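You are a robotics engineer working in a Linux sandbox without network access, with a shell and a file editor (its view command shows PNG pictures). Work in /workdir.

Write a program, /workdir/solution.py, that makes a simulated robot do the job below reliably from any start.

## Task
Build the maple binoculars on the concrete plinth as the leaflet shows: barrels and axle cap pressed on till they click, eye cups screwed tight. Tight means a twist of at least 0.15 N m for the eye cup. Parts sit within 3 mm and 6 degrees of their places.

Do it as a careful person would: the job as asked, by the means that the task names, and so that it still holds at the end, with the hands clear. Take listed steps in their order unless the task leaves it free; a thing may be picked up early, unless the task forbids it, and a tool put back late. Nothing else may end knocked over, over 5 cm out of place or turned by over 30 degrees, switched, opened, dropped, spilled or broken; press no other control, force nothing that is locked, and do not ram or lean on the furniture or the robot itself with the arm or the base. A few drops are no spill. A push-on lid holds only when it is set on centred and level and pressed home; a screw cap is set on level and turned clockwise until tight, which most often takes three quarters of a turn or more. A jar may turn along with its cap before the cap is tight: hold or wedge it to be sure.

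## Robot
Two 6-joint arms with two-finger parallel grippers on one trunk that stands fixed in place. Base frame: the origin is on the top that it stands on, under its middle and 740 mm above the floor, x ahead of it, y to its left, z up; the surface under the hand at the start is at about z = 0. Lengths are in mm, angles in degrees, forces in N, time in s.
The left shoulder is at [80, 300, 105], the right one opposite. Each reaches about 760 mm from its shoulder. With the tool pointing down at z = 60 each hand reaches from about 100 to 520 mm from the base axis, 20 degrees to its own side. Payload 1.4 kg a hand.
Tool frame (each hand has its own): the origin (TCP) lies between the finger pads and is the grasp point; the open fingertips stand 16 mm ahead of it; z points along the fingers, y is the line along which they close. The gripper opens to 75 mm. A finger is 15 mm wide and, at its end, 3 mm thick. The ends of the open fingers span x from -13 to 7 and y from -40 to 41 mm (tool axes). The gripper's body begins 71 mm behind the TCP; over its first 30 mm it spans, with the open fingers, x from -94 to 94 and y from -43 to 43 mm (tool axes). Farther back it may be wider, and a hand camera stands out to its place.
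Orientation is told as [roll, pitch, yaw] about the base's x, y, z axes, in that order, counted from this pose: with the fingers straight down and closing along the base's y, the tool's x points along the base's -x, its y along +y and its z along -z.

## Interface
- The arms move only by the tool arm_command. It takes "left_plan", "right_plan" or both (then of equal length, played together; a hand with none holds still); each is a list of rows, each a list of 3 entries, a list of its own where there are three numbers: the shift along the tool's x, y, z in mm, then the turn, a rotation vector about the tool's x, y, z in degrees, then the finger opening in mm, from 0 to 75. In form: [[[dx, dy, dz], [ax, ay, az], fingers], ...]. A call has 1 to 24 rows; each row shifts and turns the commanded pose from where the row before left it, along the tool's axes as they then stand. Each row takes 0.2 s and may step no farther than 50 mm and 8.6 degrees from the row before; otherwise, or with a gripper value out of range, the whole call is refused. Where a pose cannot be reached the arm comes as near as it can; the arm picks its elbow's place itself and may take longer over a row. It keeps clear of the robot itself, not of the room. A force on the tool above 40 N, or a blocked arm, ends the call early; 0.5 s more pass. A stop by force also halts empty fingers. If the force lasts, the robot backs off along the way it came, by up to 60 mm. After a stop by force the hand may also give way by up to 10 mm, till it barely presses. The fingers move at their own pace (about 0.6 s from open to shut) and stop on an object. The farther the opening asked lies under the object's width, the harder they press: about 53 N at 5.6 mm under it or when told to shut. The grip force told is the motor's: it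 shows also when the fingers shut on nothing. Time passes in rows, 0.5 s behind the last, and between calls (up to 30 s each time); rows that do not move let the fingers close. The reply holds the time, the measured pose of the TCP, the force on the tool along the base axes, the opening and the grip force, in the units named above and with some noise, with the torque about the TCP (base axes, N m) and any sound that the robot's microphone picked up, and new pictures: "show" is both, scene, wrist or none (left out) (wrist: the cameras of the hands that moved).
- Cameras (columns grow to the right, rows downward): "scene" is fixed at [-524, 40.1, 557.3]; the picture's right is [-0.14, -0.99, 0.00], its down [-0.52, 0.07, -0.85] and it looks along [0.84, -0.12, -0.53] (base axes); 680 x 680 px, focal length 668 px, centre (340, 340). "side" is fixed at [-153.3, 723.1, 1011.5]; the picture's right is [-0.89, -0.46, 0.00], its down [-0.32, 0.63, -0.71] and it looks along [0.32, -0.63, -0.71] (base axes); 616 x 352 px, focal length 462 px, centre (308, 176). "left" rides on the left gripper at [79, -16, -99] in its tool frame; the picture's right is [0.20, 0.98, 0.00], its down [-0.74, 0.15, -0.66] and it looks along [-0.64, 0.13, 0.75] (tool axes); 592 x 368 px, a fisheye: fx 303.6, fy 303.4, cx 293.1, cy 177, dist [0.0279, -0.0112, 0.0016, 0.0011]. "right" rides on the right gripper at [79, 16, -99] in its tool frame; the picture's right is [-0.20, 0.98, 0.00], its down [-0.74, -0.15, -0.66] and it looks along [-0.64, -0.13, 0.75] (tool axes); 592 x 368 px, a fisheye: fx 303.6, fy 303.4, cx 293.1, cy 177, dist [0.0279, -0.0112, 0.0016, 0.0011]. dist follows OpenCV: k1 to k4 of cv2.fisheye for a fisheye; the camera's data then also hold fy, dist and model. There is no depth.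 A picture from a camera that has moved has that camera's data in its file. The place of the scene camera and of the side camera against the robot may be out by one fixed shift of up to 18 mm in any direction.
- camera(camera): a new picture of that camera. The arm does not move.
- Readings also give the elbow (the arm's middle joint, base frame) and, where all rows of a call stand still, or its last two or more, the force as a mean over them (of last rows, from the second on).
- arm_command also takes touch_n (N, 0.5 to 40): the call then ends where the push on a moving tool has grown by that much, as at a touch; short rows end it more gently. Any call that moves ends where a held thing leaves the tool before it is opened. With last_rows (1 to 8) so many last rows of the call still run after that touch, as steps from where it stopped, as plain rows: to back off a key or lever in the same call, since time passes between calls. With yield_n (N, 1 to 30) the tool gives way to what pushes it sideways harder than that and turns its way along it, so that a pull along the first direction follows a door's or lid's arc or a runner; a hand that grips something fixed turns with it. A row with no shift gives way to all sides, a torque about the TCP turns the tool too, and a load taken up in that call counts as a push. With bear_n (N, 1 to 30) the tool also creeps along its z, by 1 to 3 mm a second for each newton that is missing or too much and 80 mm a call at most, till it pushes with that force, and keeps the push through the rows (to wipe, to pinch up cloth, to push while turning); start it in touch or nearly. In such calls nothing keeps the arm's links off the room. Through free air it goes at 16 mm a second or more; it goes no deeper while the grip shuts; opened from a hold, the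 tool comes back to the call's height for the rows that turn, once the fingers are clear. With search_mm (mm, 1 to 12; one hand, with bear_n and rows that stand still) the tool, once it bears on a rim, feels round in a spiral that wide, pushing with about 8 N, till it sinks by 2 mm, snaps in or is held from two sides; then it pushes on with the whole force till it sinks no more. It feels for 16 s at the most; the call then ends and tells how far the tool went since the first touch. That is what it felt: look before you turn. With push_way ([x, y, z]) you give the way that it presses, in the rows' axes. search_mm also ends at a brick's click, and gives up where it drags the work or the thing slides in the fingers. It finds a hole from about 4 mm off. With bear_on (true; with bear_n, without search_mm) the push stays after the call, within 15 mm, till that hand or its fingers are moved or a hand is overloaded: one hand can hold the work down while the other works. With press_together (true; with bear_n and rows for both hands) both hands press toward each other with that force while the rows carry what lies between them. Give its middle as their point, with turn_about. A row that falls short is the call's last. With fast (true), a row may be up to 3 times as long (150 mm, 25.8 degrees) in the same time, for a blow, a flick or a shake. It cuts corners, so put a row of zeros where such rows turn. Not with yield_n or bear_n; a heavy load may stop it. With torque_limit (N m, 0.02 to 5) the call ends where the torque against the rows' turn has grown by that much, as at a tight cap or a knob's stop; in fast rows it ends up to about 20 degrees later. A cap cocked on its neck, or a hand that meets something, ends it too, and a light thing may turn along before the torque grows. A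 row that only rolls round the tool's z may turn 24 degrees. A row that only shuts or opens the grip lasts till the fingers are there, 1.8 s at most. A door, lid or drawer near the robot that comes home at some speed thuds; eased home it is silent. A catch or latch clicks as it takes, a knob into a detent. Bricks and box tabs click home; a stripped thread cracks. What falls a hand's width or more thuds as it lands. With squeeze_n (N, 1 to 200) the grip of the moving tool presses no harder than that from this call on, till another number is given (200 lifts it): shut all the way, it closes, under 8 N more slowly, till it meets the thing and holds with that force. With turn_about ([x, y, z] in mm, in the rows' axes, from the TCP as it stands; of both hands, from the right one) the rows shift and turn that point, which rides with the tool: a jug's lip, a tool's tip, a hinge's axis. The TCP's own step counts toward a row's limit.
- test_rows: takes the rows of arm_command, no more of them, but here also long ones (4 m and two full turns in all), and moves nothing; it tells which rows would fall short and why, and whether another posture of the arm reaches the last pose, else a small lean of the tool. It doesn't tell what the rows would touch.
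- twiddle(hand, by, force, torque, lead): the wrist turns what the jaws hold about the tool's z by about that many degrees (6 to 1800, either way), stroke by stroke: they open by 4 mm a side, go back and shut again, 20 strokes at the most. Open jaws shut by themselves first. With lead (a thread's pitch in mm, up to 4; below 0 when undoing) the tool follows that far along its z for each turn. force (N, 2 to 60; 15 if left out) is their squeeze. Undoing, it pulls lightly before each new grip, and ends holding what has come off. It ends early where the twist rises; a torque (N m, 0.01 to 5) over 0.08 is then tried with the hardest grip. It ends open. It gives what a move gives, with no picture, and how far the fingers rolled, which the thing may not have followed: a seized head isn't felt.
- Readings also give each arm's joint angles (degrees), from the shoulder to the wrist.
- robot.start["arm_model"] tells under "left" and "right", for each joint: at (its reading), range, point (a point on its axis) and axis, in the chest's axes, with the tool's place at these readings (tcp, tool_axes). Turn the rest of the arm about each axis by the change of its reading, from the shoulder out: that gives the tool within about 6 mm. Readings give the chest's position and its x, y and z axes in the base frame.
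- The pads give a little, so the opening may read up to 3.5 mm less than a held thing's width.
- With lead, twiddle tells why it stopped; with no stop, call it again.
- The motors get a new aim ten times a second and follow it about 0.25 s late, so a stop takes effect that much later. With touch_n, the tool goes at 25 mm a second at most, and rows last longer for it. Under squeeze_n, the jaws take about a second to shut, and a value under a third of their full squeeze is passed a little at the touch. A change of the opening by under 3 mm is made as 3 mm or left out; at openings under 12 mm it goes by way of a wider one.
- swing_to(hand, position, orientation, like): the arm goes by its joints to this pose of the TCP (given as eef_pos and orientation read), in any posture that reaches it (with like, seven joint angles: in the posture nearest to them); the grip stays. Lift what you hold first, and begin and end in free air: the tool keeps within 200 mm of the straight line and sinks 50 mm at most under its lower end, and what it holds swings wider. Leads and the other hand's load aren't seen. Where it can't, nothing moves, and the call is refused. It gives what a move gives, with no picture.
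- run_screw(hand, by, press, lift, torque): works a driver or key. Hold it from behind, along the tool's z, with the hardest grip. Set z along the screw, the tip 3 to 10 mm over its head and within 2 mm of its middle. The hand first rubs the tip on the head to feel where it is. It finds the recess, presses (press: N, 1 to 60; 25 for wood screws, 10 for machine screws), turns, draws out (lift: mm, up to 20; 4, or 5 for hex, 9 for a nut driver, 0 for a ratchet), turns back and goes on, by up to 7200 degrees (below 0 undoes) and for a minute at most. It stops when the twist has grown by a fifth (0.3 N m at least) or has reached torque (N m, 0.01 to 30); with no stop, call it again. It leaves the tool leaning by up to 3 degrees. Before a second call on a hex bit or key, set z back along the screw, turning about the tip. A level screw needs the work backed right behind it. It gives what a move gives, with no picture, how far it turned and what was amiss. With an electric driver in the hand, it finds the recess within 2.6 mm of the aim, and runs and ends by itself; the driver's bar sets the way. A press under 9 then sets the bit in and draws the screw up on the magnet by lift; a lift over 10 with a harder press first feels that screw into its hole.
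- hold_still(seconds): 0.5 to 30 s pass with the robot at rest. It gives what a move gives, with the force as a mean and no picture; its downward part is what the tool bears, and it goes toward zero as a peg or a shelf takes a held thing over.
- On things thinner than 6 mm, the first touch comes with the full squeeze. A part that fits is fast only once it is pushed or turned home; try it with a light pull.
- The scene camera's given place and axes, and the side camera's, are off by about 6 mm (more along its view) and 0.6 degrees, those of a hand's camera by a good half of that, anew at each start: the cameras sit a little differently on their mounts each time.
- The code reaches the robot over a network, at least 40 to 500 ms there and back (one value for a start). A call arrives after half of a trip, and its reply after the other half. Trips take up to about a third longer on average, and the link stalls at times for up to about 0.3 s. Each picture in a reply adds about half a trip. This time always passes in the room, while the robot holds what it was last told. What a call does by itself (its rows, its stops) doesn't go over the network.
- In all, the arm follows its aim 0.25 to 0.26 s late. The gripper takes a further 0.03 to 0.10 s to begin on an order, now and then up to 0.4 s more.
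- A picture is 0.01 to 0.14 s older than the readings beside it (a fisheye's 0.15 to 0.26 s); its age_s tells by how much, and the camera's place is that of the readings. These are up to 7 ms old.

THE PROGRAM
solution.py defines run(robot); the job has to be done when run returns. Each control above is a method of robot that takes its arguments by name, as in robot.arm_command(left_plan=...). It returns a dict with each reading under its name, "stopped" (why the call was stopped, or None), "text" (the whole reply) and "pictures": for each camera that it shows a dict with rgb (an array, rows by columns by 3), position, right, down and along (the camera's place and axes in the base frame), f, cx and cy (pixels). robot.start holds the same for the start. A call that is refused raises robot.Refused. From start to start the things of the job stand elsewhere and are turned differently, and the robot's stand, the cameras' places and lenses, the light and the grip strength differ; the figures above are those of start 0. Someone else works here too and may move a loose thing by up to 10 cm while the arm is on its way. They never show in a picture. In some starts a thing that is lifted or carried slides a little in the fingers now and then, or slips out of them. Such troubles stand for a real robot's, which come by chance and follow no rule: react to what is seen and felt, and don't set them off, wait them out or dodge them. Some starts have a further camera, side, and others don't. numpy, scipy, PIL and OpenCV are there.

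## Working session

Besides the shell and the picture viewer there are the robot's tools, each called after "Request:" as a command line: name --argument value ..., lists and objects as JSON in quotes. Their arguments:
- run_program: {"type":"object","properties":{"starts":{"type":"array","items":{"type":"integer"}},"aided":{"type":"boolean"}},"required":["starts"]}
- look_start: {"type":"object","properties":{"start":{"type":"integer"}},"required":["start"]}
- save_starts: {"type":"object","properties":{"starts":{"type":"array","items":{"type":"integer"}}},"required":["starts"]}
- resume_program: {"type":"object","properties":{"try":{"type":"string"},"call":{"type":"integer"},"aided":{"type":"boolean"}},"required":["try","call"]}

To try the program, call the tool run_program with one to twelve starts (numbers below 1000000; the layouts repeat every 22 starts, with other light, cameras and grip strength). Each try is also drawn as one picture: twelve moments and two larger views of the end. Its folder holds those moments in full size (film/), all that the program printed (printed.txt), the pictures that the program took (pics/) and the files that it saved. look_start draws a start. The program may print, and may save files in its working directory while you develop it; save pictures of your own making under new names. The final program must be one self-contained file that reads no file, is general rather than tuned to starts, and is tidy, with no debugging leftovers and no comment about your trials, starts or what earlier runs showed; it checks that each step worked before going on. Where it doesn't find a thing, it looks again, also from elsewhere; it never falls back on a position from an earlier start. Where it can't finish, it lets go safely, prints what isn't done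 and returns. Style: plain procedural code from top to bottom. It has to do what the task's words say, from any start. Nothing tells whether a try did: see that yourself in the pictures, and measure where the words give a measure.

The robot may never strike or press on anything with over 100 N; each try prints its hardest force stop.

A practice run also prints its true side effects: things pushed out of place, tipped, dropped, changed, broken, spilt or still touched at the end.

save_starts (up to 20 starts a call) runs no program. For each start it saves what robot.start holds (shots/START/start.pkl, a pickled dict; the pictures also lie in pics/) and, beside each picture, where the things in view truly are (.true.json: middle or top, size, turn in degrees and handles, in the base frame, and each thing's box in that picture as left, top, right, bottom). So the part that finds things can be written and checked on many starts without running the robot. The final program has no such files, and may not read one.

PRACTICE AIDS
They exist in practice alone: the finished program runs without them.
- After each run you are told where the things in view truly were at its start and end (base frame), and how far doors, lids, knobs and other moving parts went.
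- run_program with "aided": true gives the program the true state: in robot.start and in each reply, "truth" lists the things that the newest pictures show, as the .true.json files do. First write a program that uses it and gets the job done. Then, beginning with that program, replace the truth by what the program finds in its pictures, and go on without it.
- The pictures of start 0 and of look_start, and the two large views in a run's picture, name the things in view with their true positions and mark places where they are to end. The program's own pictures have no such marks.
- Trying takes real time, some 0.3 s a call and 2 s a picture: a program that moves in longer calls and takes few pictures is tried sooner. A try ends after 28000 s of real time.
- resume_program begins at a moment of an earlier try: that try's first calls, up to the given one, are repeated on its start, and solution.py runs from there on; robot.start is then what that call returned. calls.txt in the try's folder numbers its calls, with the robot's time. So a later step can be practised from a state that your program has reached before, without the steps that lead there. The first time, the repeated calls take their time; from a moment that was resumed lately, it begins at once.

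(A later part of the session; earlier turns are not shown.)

Request:
run_program --starts '[9,18,0,4]'

```text
start 9: the program ran to its end; ended at 81 s after 37 calls; force stops 0; side effects: none; picture: runs/015_start9/film.png
truly, at the start (base frame, mm): concrete plinth middle [298.0, -125.0, 16.0], turned -88.0 degrees; axle bridge middle [416.0, -18.0, 37.0], turned 83.0 degrees; eyepiece yoke middle [416.0, -178.0, 6.0], turned -88.0 degrees; lens hood middle [131.0, -14.0, 17.0], turned 30.0 degrees; objective lens middle [283.0, 53.0, 8.0], turned -167.0 degrees; prism housing middle [436.0, 231.0, 39.0], turned 166.0 degrees; lens hood middle [138.0, -139.0, 17.0], turned -56.0 degrees; objective lens middle [186.0, -282.0, 8.0], turned -150.0 degrees; prism housing middle [267.0, -284.0, 39.0], turned 95.0 degrees; long eyepiece middle [217.0, 204.0, 13.0], turned 43.0 degrees; short eyepiece middle [460.0, -460.0, 7.0], turned 70.0 degrees; dioptre ring middle [498.0, -352.0, 6.0], turned -89.0 degrees; focus ring middle [459.0, 114.0, 7.0], turned -157.0 degrees; maple barrel middle [342.0, 319.0, 24.0], turned -69.0 degrees; eye cup middle [252.0, 120.0, 9.0], turned -127.0 degrees; maple barrel middle [380.0, -340.0, 24.0], turned -153.0 degrees
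truly, at the end (base frame, mm): concrete plinth middle [298.0, -125.0, 16.0], turned -88.0 degrees; axle bridge middle [416.0, -18.0, 37.0], turned 83.0 degrees; eyepiece yoke middle [416.0, -178.0, 6.0], turned -88.0 degrees; lens hood middle [131.0, -14.0, 17.0], turned 30.0 degrees; objective lens middle [283.0, 53.0, 8.0], turned -167.0 degrees; prism housing middle [436.0, 231.0, 39.0], turned 166.0 degrees; lens hood middle [138.0, -139.0, 17.0], turned -56.0 degrees; objective lens middle [186.0, -282.0, 8.0], turned -150.0 degrees; prism housing middle [267.0, -284.0, 39.0], turned 95.0 degrees; long eyepiece middle [217.0, 204.0, 13.0], turned 43.0 degrees; short eyepiece middle [460.0, -460.0, 7.0], turned 70.0 degrees; dioptre ring middle [498.0, -352.0, 6.0], turned -89.0 degrees; focus ring middle [459.0, 114.0, 7.0], turned -157.0 degrees; maple barrel middle [342.0, 319.0, 24.0], turned -69.0 degrees; eye cup middle [252.0, 120.0, 9.0], turned -127.0 degrees; maple barrel middle [380.0, -340.0, 24.0], turned -153.0 degrees
82 cup8:78
[8 17s] look r 10 plin0:91 yoke3:99 barr4:89 lens5:90 cup8:70 brid9:94
[10 20s] look r 10 plin0:99 hous1:90 barr2:86 yoke3:100 hous6:96 cup7:81 brid9:93
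[12 26s] look r 10 plin0:95 barr2:89 yoke3:100 brid9:94
[14 30s] look r 11 barr2:89 cup7:97 eyep10:94
[17 39s] look l 8 plin0:85 barr1:90 brid2:85 lens3:88 barr4:81 cup5:84 hous6:84 yoke7:95
[19 42s] look l 11 plin0:89 brid2:92 lens3:91 cup5:82 hous6:81 yoke7:99 hood8:74 hood9:59 lens10:82
[21 46s] look l 12 plin0:96 barr1:87 brid2:88 barr4:90 yoke7:99 hous11:87
[23 52s] look l 12 plin0:71 barr1:84 brid2:94 lens3:89 yoke7:100 hous11:96
[25 56s] look l 12 barr1:89
[28 66s] look r 16 barr2:100 eyep11:84 ring15:97
[30 71s] look r 17 plin0:94 yoke3:100 hous6:95 brid10:97 ring15:98 ring16:97
[33 77s] look r 17 eyep11:89
[35 79s] look r 17 eyep11:89
[37 80s] look r 18 eyep11:96 cap17:77
    17 axle cap [ 405.22 -491.54   -0.02] slant 0.0 yaw 0
    2 barrel [ 415.82 -314.04   31.69] slant 101.6 yaw -153
    4 barrel [328.96 362.87  31.34] slant 100.9 yaw -69
    10 bridge [417.61  -8.72  -0.24] slant 0.1 yaw 83
    15 dioptre ring [ 500.38 -341.72   -0.  ] slant 0.0 yaw -0
    7 eye cup [ 294.6  -351.44   -0.05] slant 0.0 yaw -0
    8 eye cup [253.2  129.67   0.01] slant 0.0 yaw -0
    16 focus ring [459.3  123.77   0.01] slant 0.0 yaw 0
    5 lens [284.69  62.1    0.2 ] slant 0.1 yaw 0
    14 lens [ 189.54 -275.81   -0.01] slant 0.0 yaw 0
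    12 lens hood [132.46  -5.53   0.04] slant 0.0 yaw 0
    13 lens hood [ 139.73 -130.56    0.02] slant 0.0 yaw 0
    9 long eyepiece [217.86 212.85   0.01] slant 0.0 yaw -0
    0 plinth [ 301.19 -115.75    0.04] slant 0.1 yaw 92
    1 prism housing [ 269.46 -269.32    0.06] slant 0.2 yaw -84
    6 prism housing [429.65 241.79  -0.03] slant 0.2 yaw -14
    11 short eyepiece [ 463.57 -450.12    0.02] slant 0.0 yaw 0
    3 yoke [ 418.3  -168.74   -0.07] slant 0.1 yaw 92
right [ 5.29  3.65  0.01 -0.04 -0.54  0.    0.16  0.04  0.33 -0.16 -0.77  1.75  0.    0.05  0.    0.5   1.77  0.   -0.26 -0.04 -0.   -0.06 -0.18 -0.2  -1.56  0.26 -0.27  0.1   0.47 -0.01] 
 [[-0.26 -1.13 -1.15 -1.26 -1.03 -0.52]
 [ 0.52  1.13  1.04  0.96  1.23  0.94]]
left [-6.86 -2.62 -4.24 -0.51 -0.94  0.    0.45  0.74 -1.28 -1.02 -2.42  4.18  0.    0.13 -0.04  0.56  0.61 -0.   -0.32  0.04  0.03 -0.1  -0.2  -0.27  1.88 -1.12 -0.69 -0.64 -0.32  0.13] 
 [[-0.61 -0.71 -1.11 -1.2  -1.05 -0.81]
 [ 0.49  0.95  0.95  0.96  0.96  0.69]]
leaflet [508. -96.] 4.0 looks 15 real 60.19158577919006 cpu 6.533326438

start 18: the program ran to its end; ended at 76 s after 32 calls; force stops 0; side effects: none; picture: runs/015_start18/film.png
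truly, at the start (base frame, mm): concrete plinth middle [257.0, -93.0, 16.0], turned 28.0 degrees; axle bridge middle [448.0, 15.0, 37.0], turned -113.0 degrees; eyepiece yoke middle [443.0, -143.0, 6.0], turned 166.0 degrees; lens hood middle [413.0, 169.0, 17.0], turned -62.0 degrees; objective lens middle [262.0, 66.0, 8.0], turned -82.0 degrees; prism housing middle [156.0, 130.0, 39.0], turned 60.0 degrees; lens hood middle [399.0, -453.0, 17.0], turned 12.0 degrees; objective lens middle [595.0, -391.0, 8.0], turned 138.0 degrees; prism housing middle [295.0, -433.0, 39.0], turned 147.0 degrees; long eyepiece middle [326.0, 215.0, 13.0], turned -134.0 degrees; short eyepiece middle [374.0, -384.0, 7.0], turned -148.0 degrees; dioptre ring middle [440.0, -382.0, 6.0], turned -70.0 degrees; focus ring middle [485.0, 207.0, 7.0], turned 150.0 degrees; maple barrel middle [318.0, -290.0, 24.0], turned 60.0 degrees; eye cup middle [387.0, 269.0, 9.0], turned 171.0 degrees; maple barrel middle [178.0, -258.0, 24.0], turned 116.0 degrees
truly, at the end (base frame, mm): concrete plinth middle [257.0, -93.0, 16.0], turned 28.0 degrees; axle bridge middle [448.0, 15.0, 37.0], turned -113.0 degrees; eyepiece yoke middle [443.0, -143.0, 6.0], turned 166.0 degrees; lens hood middle [413.0, 169.0, 17.0], turned -62.0 degrees; objective lens middle [262.0, 66.0, 8.0], turned -82.0 degrees; prism housing middle [156.0, 130.0, 39.0], turned 60.0 degrees; lens hood middle [399.0, -453.0, 17.0], turned 12.0 degrees; objective lens middle [595.0, -391.0, 8.0], turned 138.0 degrees; prism housing middle [295.0, -433.0, 39.0], turned 147.0 degrees; long eyepiece middle [326.0, 215.0, 13.0], turned -134.0 degrees; short eyepiece middle [374.0, -384.0, 7.0], turned -148.0 degrees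; dioptre ring middle [440.0, -382.0, 6.0], turned -70.0 degrees; focus ring middle [485.0, 207.0, 7.0], turned 150.0 degrees; maple barrel middle [318.0, -290.0, 24.0], turned 60.0 degrees; eye cup middle [387.0, 269.0, 9.0], turned 171.0 degrees; maple barrel middle [178.0, -258.0, 24.0], turned 116.0 degrees
6:69 lens7:94 cup8:76 lens9:97
[8 17s] look r 11 plin0:97 hous3:93 yoke5:100 lens7:96 brid10:95
[10 21s] look r 11 plin0:98 barr1:87 hous2:95 hood4:72 yoke5:96 hood6:71 cup8:78 lens9:90 brid10:95
[12 27s] look r 13 plin0:90 barr1:93 hous2:95 hood4:71 yoke5:99 cup8:80 lens9:86 brid10:93 eyep11:95 ring12:95
[14 32s] look r 13 hous2:92 hood4:67 eyep11:97 ring12:96
[17 40s] look l 8 plin0:87 hood1:72 lens2:95 barr3:74 eyep4:96 yoke5:60 cup6:83 hood7:81
[19 44s] look l 11 plin0:90 hood1:75 lens2:95 barr3:82 yoke5:58 hood7:66 hous8:89 barr9:84 hous10:87
[21 48s] look l 11 hood1:67 eyep4:96 yoke5:57 cup6:79 hood7:72
[24 55s] look l 11 hood1:74 lens2:100 eyep4:98 yoke5:63 cup6:87
[26 59s] look l 11 
[29 69s] look l 17 yoke5:100 hood6:80 brid10:94 ring16:99
[32 76s] look r 18 barr1:95 hous2:91 hood4:69 cup8:83 lens9:96 eyep11:92 ring12:95 cap17:78
    17 axle cap [ 224.76 -379.7    -0.  ] slant 0.0 yaw 0
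    1 barrel [ 297.32 -320.22   31.19] slant 101.0 yaw 60
    15 barrel [ 192.34 -289.03   31.45] slant 101.4 yaw 117
    10 bridge [445.29  17.51  -0.15] slant 0.1 yaw 67
    12 dioptre ring [ 437.98 -380.09    0.  ] slant 0.0 yaw 0
    8 eye cup [ 453.97 -272.76   -0.02] slant 0.0 yaw -0
    14 eye cup [383.76 271.31   0.05] slant 0.0 yaw -0
    16 focus ring [480.82 209.25   0.01] slant 0.0 yaw 0
    7 lens [259.46  67.74   0.22] slant 0.1 yaw 0
    9 lens [ 593.98 -389.76    0.03] slant 0.1 yaw 0
    4 lens hood [ 397.26 -450.5    -0.04] slant 0.0 yaw 0
    6 lens hood [409.83 171.01  -0.04] slant 0.1 yaw -0
    13 long eyepiece [323.   217.41  -0.02] slant 0.1 yaw 0
    0 plinth [254.01 -90.45   0.  ] slant 0.0 yaw 28
    2 prism housing [ 288.   -427.44    0.03] slant 0.1 yaw -32
    3 prism housing [156.08 136.91  -0.02] slant 0.1 yaw -119
    11 short eyepiece [ 371.73 -382.04   -0.  ] slant 0.0 yaw 0
    5 yoke [ 440.36 -140.85   -0.03] slant 0.1 yaw 166
right [-3.11 -2.98 -0.36 -0.2  -0.72 -0.   -0.59  0.25  0.07 -0.44 -2.88  1.45  0.    0.05  0.01  0.51  1.22  0.   -0.2  -0.04 -0.01 -0.1  -0.12 -0.08  1.44  0.48  2.08  0.04  0.02 -0.  ] 
 [[-0.2  -0.7  -1.32 -1.47 -0.83 -0.59]
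 [ 0.55  0.95  1.    1.15  0.97  0.93]]
left [ 8.12  1.66 -4.03 -0.22 -0.72 -0.   -0.16  0.3  -0.31  3.04 -0.81 -0.81  0.    0.06 -0.02  0.46  1.23 -0.   -0.23  0.   -0.03 -0.04 -0.12 -0.15 -1.64  3.43  8.07  0.3  -0.05 -0.25] 
 [[-0.54 -0.87 -1.06 -1.31 -0.95 -0.98]
 [ 0.38  0.98  0.84  1.09  0.91  0.88]]
leaflet [ 524. -120.] -0.5 looks 12 real 55.775174140930176 cpu 5.477778669

start 0: the program ran to its end; ended at 160 s after 65 calls; force stops 0; side effects: none; picture: runs/015_start0/film.png
truly, at the start (base frame, mm): concrete plinth middle [227.0, -72.0, 16.0], turned 133.0 degrees; axle bridge middle [331.0, -27.0, 37.0], turned 118.0 degrees; eyepiece yoke middle [378.0, -261.0, 6.0], turned 28.0 degrees; lens hood middle [64.0, -147.0, 17.0], turned 147.0 degrees; objective lens middle [195.0, 225.0, 8.0], turned -170.0 degrees; prism housing middle [111.0, 93.0, 39.0], turned 2.0 degrees; lens hood middle [280.0, -325.0, 17.0], turned -99.0 degrees; objective lens middle [231.0, -438.0, 8.0], turned 91.0 degrees; prism housing middle [718.0, -339.0, 39.0], turned -155.0 degrees; long eyepiece middle [94.0, -82.0, 13.0], turned 119.0 degrees; short eyepiece middle [495.0, -250.0, 7.0], turned 10.0 degrees; dioptre ring middle [553.0, -333.0, 6.0], turned -95.0 degrees; focus ring middle [233.0, 161.0, 7.0], turned 14.0 degrees; maple barrel middle [181.0, -192.0, 24.0], turned 156.0 degrees; eye cup middle [-13.0, 186.0, 9.0], turned -147.0 degrees; maple barrel middle [703.0, -218.0, 24.0], turned 10.0 degrees
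truly, at the end (base frame, mm): concrete plinth middle [227.0, -72.0, 16.0], turned 133.0 degrees; axle bridge middle [331.0, -27.0, 37.0], turned 118.0 degrees; eyepiece yoke middle [378.0, -261.0, 6.0], turned 28.0 degrees; lens hood middle [64.0, -147.0, 17.0], turned 147.0 degrees; objective lens middle [195.0, 225.0, 8.0], turned -170.0 degrees; prism housing middle [23.0, 124.0, 39.0], turned 0.0 degrees; lens hood middle [280.0, -325.0, 17.0], turned -99.0 degrees; objective lens middle [231.0, -438.0, 8.0], turned 91.0 degrees; prism housing middle [718.0, -339.0, 39.0], turned -155.0 degrees; long eyepiece middle [94.0, -82.0, 13.0], turned 119.0 degrees; short eyepiece middle [495.0, -250.0, 7.0], turned 10.0 degrees; dioptre ring middle [553.0, -333.0, 6.0], turned -95.0 degrees; focus ring middle [233.0, 161.0, 7.0], turned 14.0 degrees; maple barrel middle [181.0, -192.0, 24.0], turned 156.0 degrees; eye cup middle [-13.0, 186.0, 9.0], turned -147.0 degrees; maple barrel middle [703.0, -218.0, 24.0], turned 10.0 degrees
ous9:66 ring13:92 eyep14:94
[32 76s] look r 16 plin0:84 brid1:82 hood2:64 yoke3:98 cup6:74 lens7:90 barr11:77 hood12:93 eyep15:95
[34 80s] look r 17 plin0:100 brid1:90 lens7:93 ring10:94 cup16:70
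[37 87s] look r 17 yoke3:96 barr8:79 hous9:51 ring13:91 eyep14:95
[39 89s] look r 17 yoke3:93 barr8:76 hous9:54 ring13:95 eyep14:95
[43 102s] look l 17 plin0:95 brid1:94 lens7:97 ring10:97 hood12:57 hous5:87
[47 115s] look r 17 hood2:73 lens4:98 cup6:75 barr8:69 ring13:85 eyep14:94
[51 128s] look l 17 
[56 146s] look r 17 plin0:87 yoke3:99 barr8:51 barr11:78 hood12:76 eyep15:91
[59 153s] look r 17 yoke3:97 barr8:61 ring13:92 eyep14:95
[61 156s] look r 17 yoke3:97 cup6:77 barr8:78 hous9:59 eyep14:95
[63 158s] look r 17 yoke3:98 cup6:74 barr8:71 hous9:63 eyep14:96
[65 160s] look r 18 yoke3:95 cup6:79 barr8:71 hous9:58 eyep14:91 cap17:79
    17 axle cap [ 442.22 -288.09   -0.01] slant 0.0 yaw 0
    8 barrel [ 653.6  -222.89   31.31] slant 100.4 yaw 7
    11 barrel [ 202.13 -206.6    31.63] slant 101.2 yaw 156
    1 bridge [317.99 -26.32  -0.08] slant 0.1 yaw 118
    13 dioptre ring [ 540.37 -332.48    0.07] slant 0.0 yaw 0
    6 eye cup [ 358.29 -391.23    0.08] slant 0.0 yaw -0
    16 eye cup [-26.63 187.16  -0.01] slant 0.0 yaw 0
    10 focus ring [219.49 161.28  -0.06] slant 0.0 yaw -0
    4 lens [ 218.66 -438.44    0.01] slant 0.1 yaw 0
    7 lens [181.66 225.73   0.06] slant 0.1 yaw 0
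    2 lens hood [ 267.67 -324.78   -0.09] slant 0.1 yaw 0
    12 lens hood [  51.15 -146.39    0.07] slant 0.1 yaw -0
    15 long eyepiece [ 80.33 -81.5    0.02] slant 0.0 yaw -0
    0 plinth [213.15 -72.21   0.17] slant 0.2 yaw 133
    9 prism housing [ 698.95 -341.91   -0.11] slant 0.1 yaw 5
    5 prism housing [ 15.89 124.08  -0.02] slant 0.1 yaw 179
    14 short eyepiece [ 482.45 -249.54    0.  ] slant 0.1 yaw 0
    3 yoke [ 366.13 -260.64   -0.09] slant 0.2 yaw 28
right [ 3.39 -4.65 -4.43 -0.24 -0.64 -0.   -0.3   0.35 -0.12  3.67 -1.59  1.88  0.    0.04 -0.01  0.12  1.49 -0.   -0.23 -0.08  0.03 -0.04 -0.2  -0.13 -1.54  1.39 -1.24  0.04 -0.22 -0.09] 
 [[-0.51 -1.15 -1.09 -1.41 -0.91 -0.78]
 [ 0.38  1.17  0.88  1.01  0.89  0.69]]
left [-0.79  5.43  0.21  0.34 -1.27  0.    0.1  -0.15  1.01  1.78  0.91 -2.43  0.    0.04  0.03  0.33  1.24  0.   -0.24 -0.03 -0.05 -0.13 -0.23 -0.08  4.12  0.47  0.37  0.3  -0.05 -0.12] 
 [[-0.31 -0.65 -1.27 -1.32 -0.94 -0.69]
 [ 0.44  0.76  0.77  1.31  0.84  0.99]]
leaflet [428. -32.] 49.00000000000001 looks 23 real 112.20496344566345 cpu 9.632162159

start 4: the program ran to its end; ended at 69 s after 31 calls; force stops 0; side effects: none; picture: runs/015_start4/film.png
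truly, at the start (base frame, mm): concrete plinth middle [376.0, -221.0, 16.0], turned -45.0 degrees; axle bridge middle [398.0, -21.0, 37.0], turned -60.0 degrees; eyepiece yoke middle [759.0, -472.0, 6.0], turned 163.0 degrees; lens hood middle [534.0, -232.0, 17.0], turned -112.0 degrees; objective lens middle [151.0, -212.0, 8.0], turned -78.0 degrees; prism housing middle [208.0, 0.0, 39.0], turned 61.0 degrees; lens hood middle [588.0, -340.0, 17.0], turned 40.0 degrees; objective lens middle [760.0, -277.0, 8.0], turned -135.0 degrees; prism housing middle [262.0, -299.0, 39.0], turned -179.0 degrees; long eyepiece middle [315.0, -54.0, 13.0], turned -163.0 degrees; short eyepiece middle [585.0, -424.0, 7.0], turned -142.0 degrees; dioptre ring middle [450.0, -348.0, 6.0], turned 169.0 degrees; focus ring middle [254.0, -87.0, 7.0], turned 3.0 degrees; maple barrel middle [126.0, 96.0, 24.0], turned 139.0 degrees; eye cup middle [110.0, -7.0, 9.0], turned -71.0 degrees; maple barrel middle [313.0, -371.0, 24.0], turned 53.0 degrees
truly, at the end (base frame, mm): concrete plinth middle [376.0, -221.0, 16.0], turned -45.0 degrees; axle bridge middle [398.0, -21.0, 37.0], turned -60.0 degrees; eyepiece yoke middle [759.0, -472.0, 6.0], turned 163.0 degrees; lens hood middle [534.0, -232.0, 17.0], turned -112.0 degrees; objective lens middle [151.0, -212.0, 8.0], turned -78.0 degrees; prism housing middle [208.0, 0.0, 39.0], turned 61.0 degrees; lens hood middle [588.0, -340.0, 17.0], turned 40.0 degrees; objective lens middle [760.0, -277.0, 8.0], turned -135.0 degrees; prism housing middle [262.0, -299.0, 39.0], turned -179.0 degrees; long eyepiece middle [315.0, -54.0, 13.0], turned -163.0 degrees; short eyepiece middle [585.0, -424.0, 7.0], turned -142.0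 degrees; dioptre ring middle [450.0, -348.0, 6.0], turned 169.0 degrees; focus ring middle [254.0, -87.0, 7.0], turned 3.0 degrees; maple barrel middle [126.0, 96.0, 24.0], turned 139.0 degrees; eye cup middle [110.0, -7.0, 9.0], turned -71.0 degrees; maple barrel middle [313.0, -371.0, 24.0], turned 53.0 degrees
[6 12s] look r 9 plin0:89 barr1:94 hous2:97 brid3:92 hous4:90 hood5:75 ring6:97 eyep7:95 hood8:71
[8 16s] look r 11 plin0:97 hous2:92 brid3:95 ring6:99 eyep7:97 barr9:83 cup10:81
[10 20s] look r 11 plin0:87 barr1:84 brid3:94 hous4:94 hood5:78 eyep7:99 hood8:66
[13 26s] look r 14 plin0:92 brid3:96 hood5:72 eyep7:97 hood8:80 cup11:73 ring12:95 yoke13:90
[15 30s] look r 14 plin0:97 barr1:92 ring12:96 yoke13:100
[18 37s] look l 4 hous0:91 brid1:77 eyep2:96 ring3:97
[20 41s] look l 7 hous0:90 brid1:85 eyep2:90 ring3:52 barr4:94 cup5:82 lens6:77
[22 46s] look l 8 brid1:87 plin7:75
[24 51s] look l 8 brid1:87
[26 55s] look l 8 
[29 66s] look r 17 hood5:78 cup11:83 yoke13:98 lens15:97 eyep16:97
[31 69s] look r 18 plin0:99 brid3:100 hood5:73 hood8:70 cup11:82 eyep16:98 cap17:85
    17 axle cap [ 481.86 -128.13   -0.01] slant 0.0 yaw 0
    1 barrel [ 286.11 -401.48   31.56] slant 100.9 yaw 52
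    9 barrel [152.01  69.8   30.87] slant 100.5 yaw 140
    3 bridge [394.91 -22.63  -0.1 ] slant 0.2 yaw 120
    12 dioptre ring [ 446.35 -350.53    0.01] slant 0.0 yaw -0
    10 eye cup [107.23  -8.06   0.03] slant 0.0 yaw 0
    11 eye cup [ 487.04 -298.68    0.01] slant 0.0 yaw -0
    6 focus ring [250.98 -88.73   0.12] slant 0.0 yaw -0
    14 lens [ 148.32 -215.12   -0.02] slant 0.0 yaw 0
    15 lens [ 757.56 -280.13   -0.  ] slant 0.0 yaw 0
    5 lens hood [ 584.78 -342.49   -0.03] slant 0.1 yaw 0
    8 lens hood [ 530.52 -234.51   -0.08] slant 0.0 yaw 0
    7 long eyepiece [311.84 -55.77   0.06] slant 0.1 yaw 0
    0 plinth [ 372.71 -222.59    0.14] slant 0.1 yaw 134
    2 prism housing [207.78   4.16  -0.02] slant 0.1 yaw -119
    4 prism housing [ 252.31 -300.47   -0.07] slant 0.1 yaw 1
    16 short eyepiece [ 580.7 -426.8   -0. ] slant 0.0 yaw 0
    13 yoke [ 755.95 -475.46   -0.  ] slant 0.1 yaw 162
right [-3.08  0.59  0.    0.13 -1.23 -0.   -0.1   0.29  0.7  -1.44  1.15 -0.89  0.    0.06  0.02  0.57  1.25  0.   -0.2   0.01  0.05 -0.19 -0.08 -0.15 -3.07  2.51  2.21 -0.07 -0.12 -0.21] 
 [[-0.55 -0.81 -1.17 -1.2  -0.87 -0.93]
 [ 0.45  0.94  0.86  0.99  0.91  0.84]]
left [ 7.86 -4.37 -4.28  0.51 -2.11  0.   -0.07  0.6   0.19  0.92 -2.88  2.44  0.    0.11  0.01  0.66  1.25  0.   -0.31 -0.07 -0.04  0.01 -0.13 -0.22 -5.69  0.65  2.25  0.38  0.42  0.07] 
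 [[-0.42 -0.68 -1.37 -1.25 -1.03 -0.75]
 [ 0.29  0.97  0.84  1.13  0.87  0.7 ]]
leaflet [524. -64.] 46.0 looks 12 real 53.49217915534973 cpu 5.415432129
```

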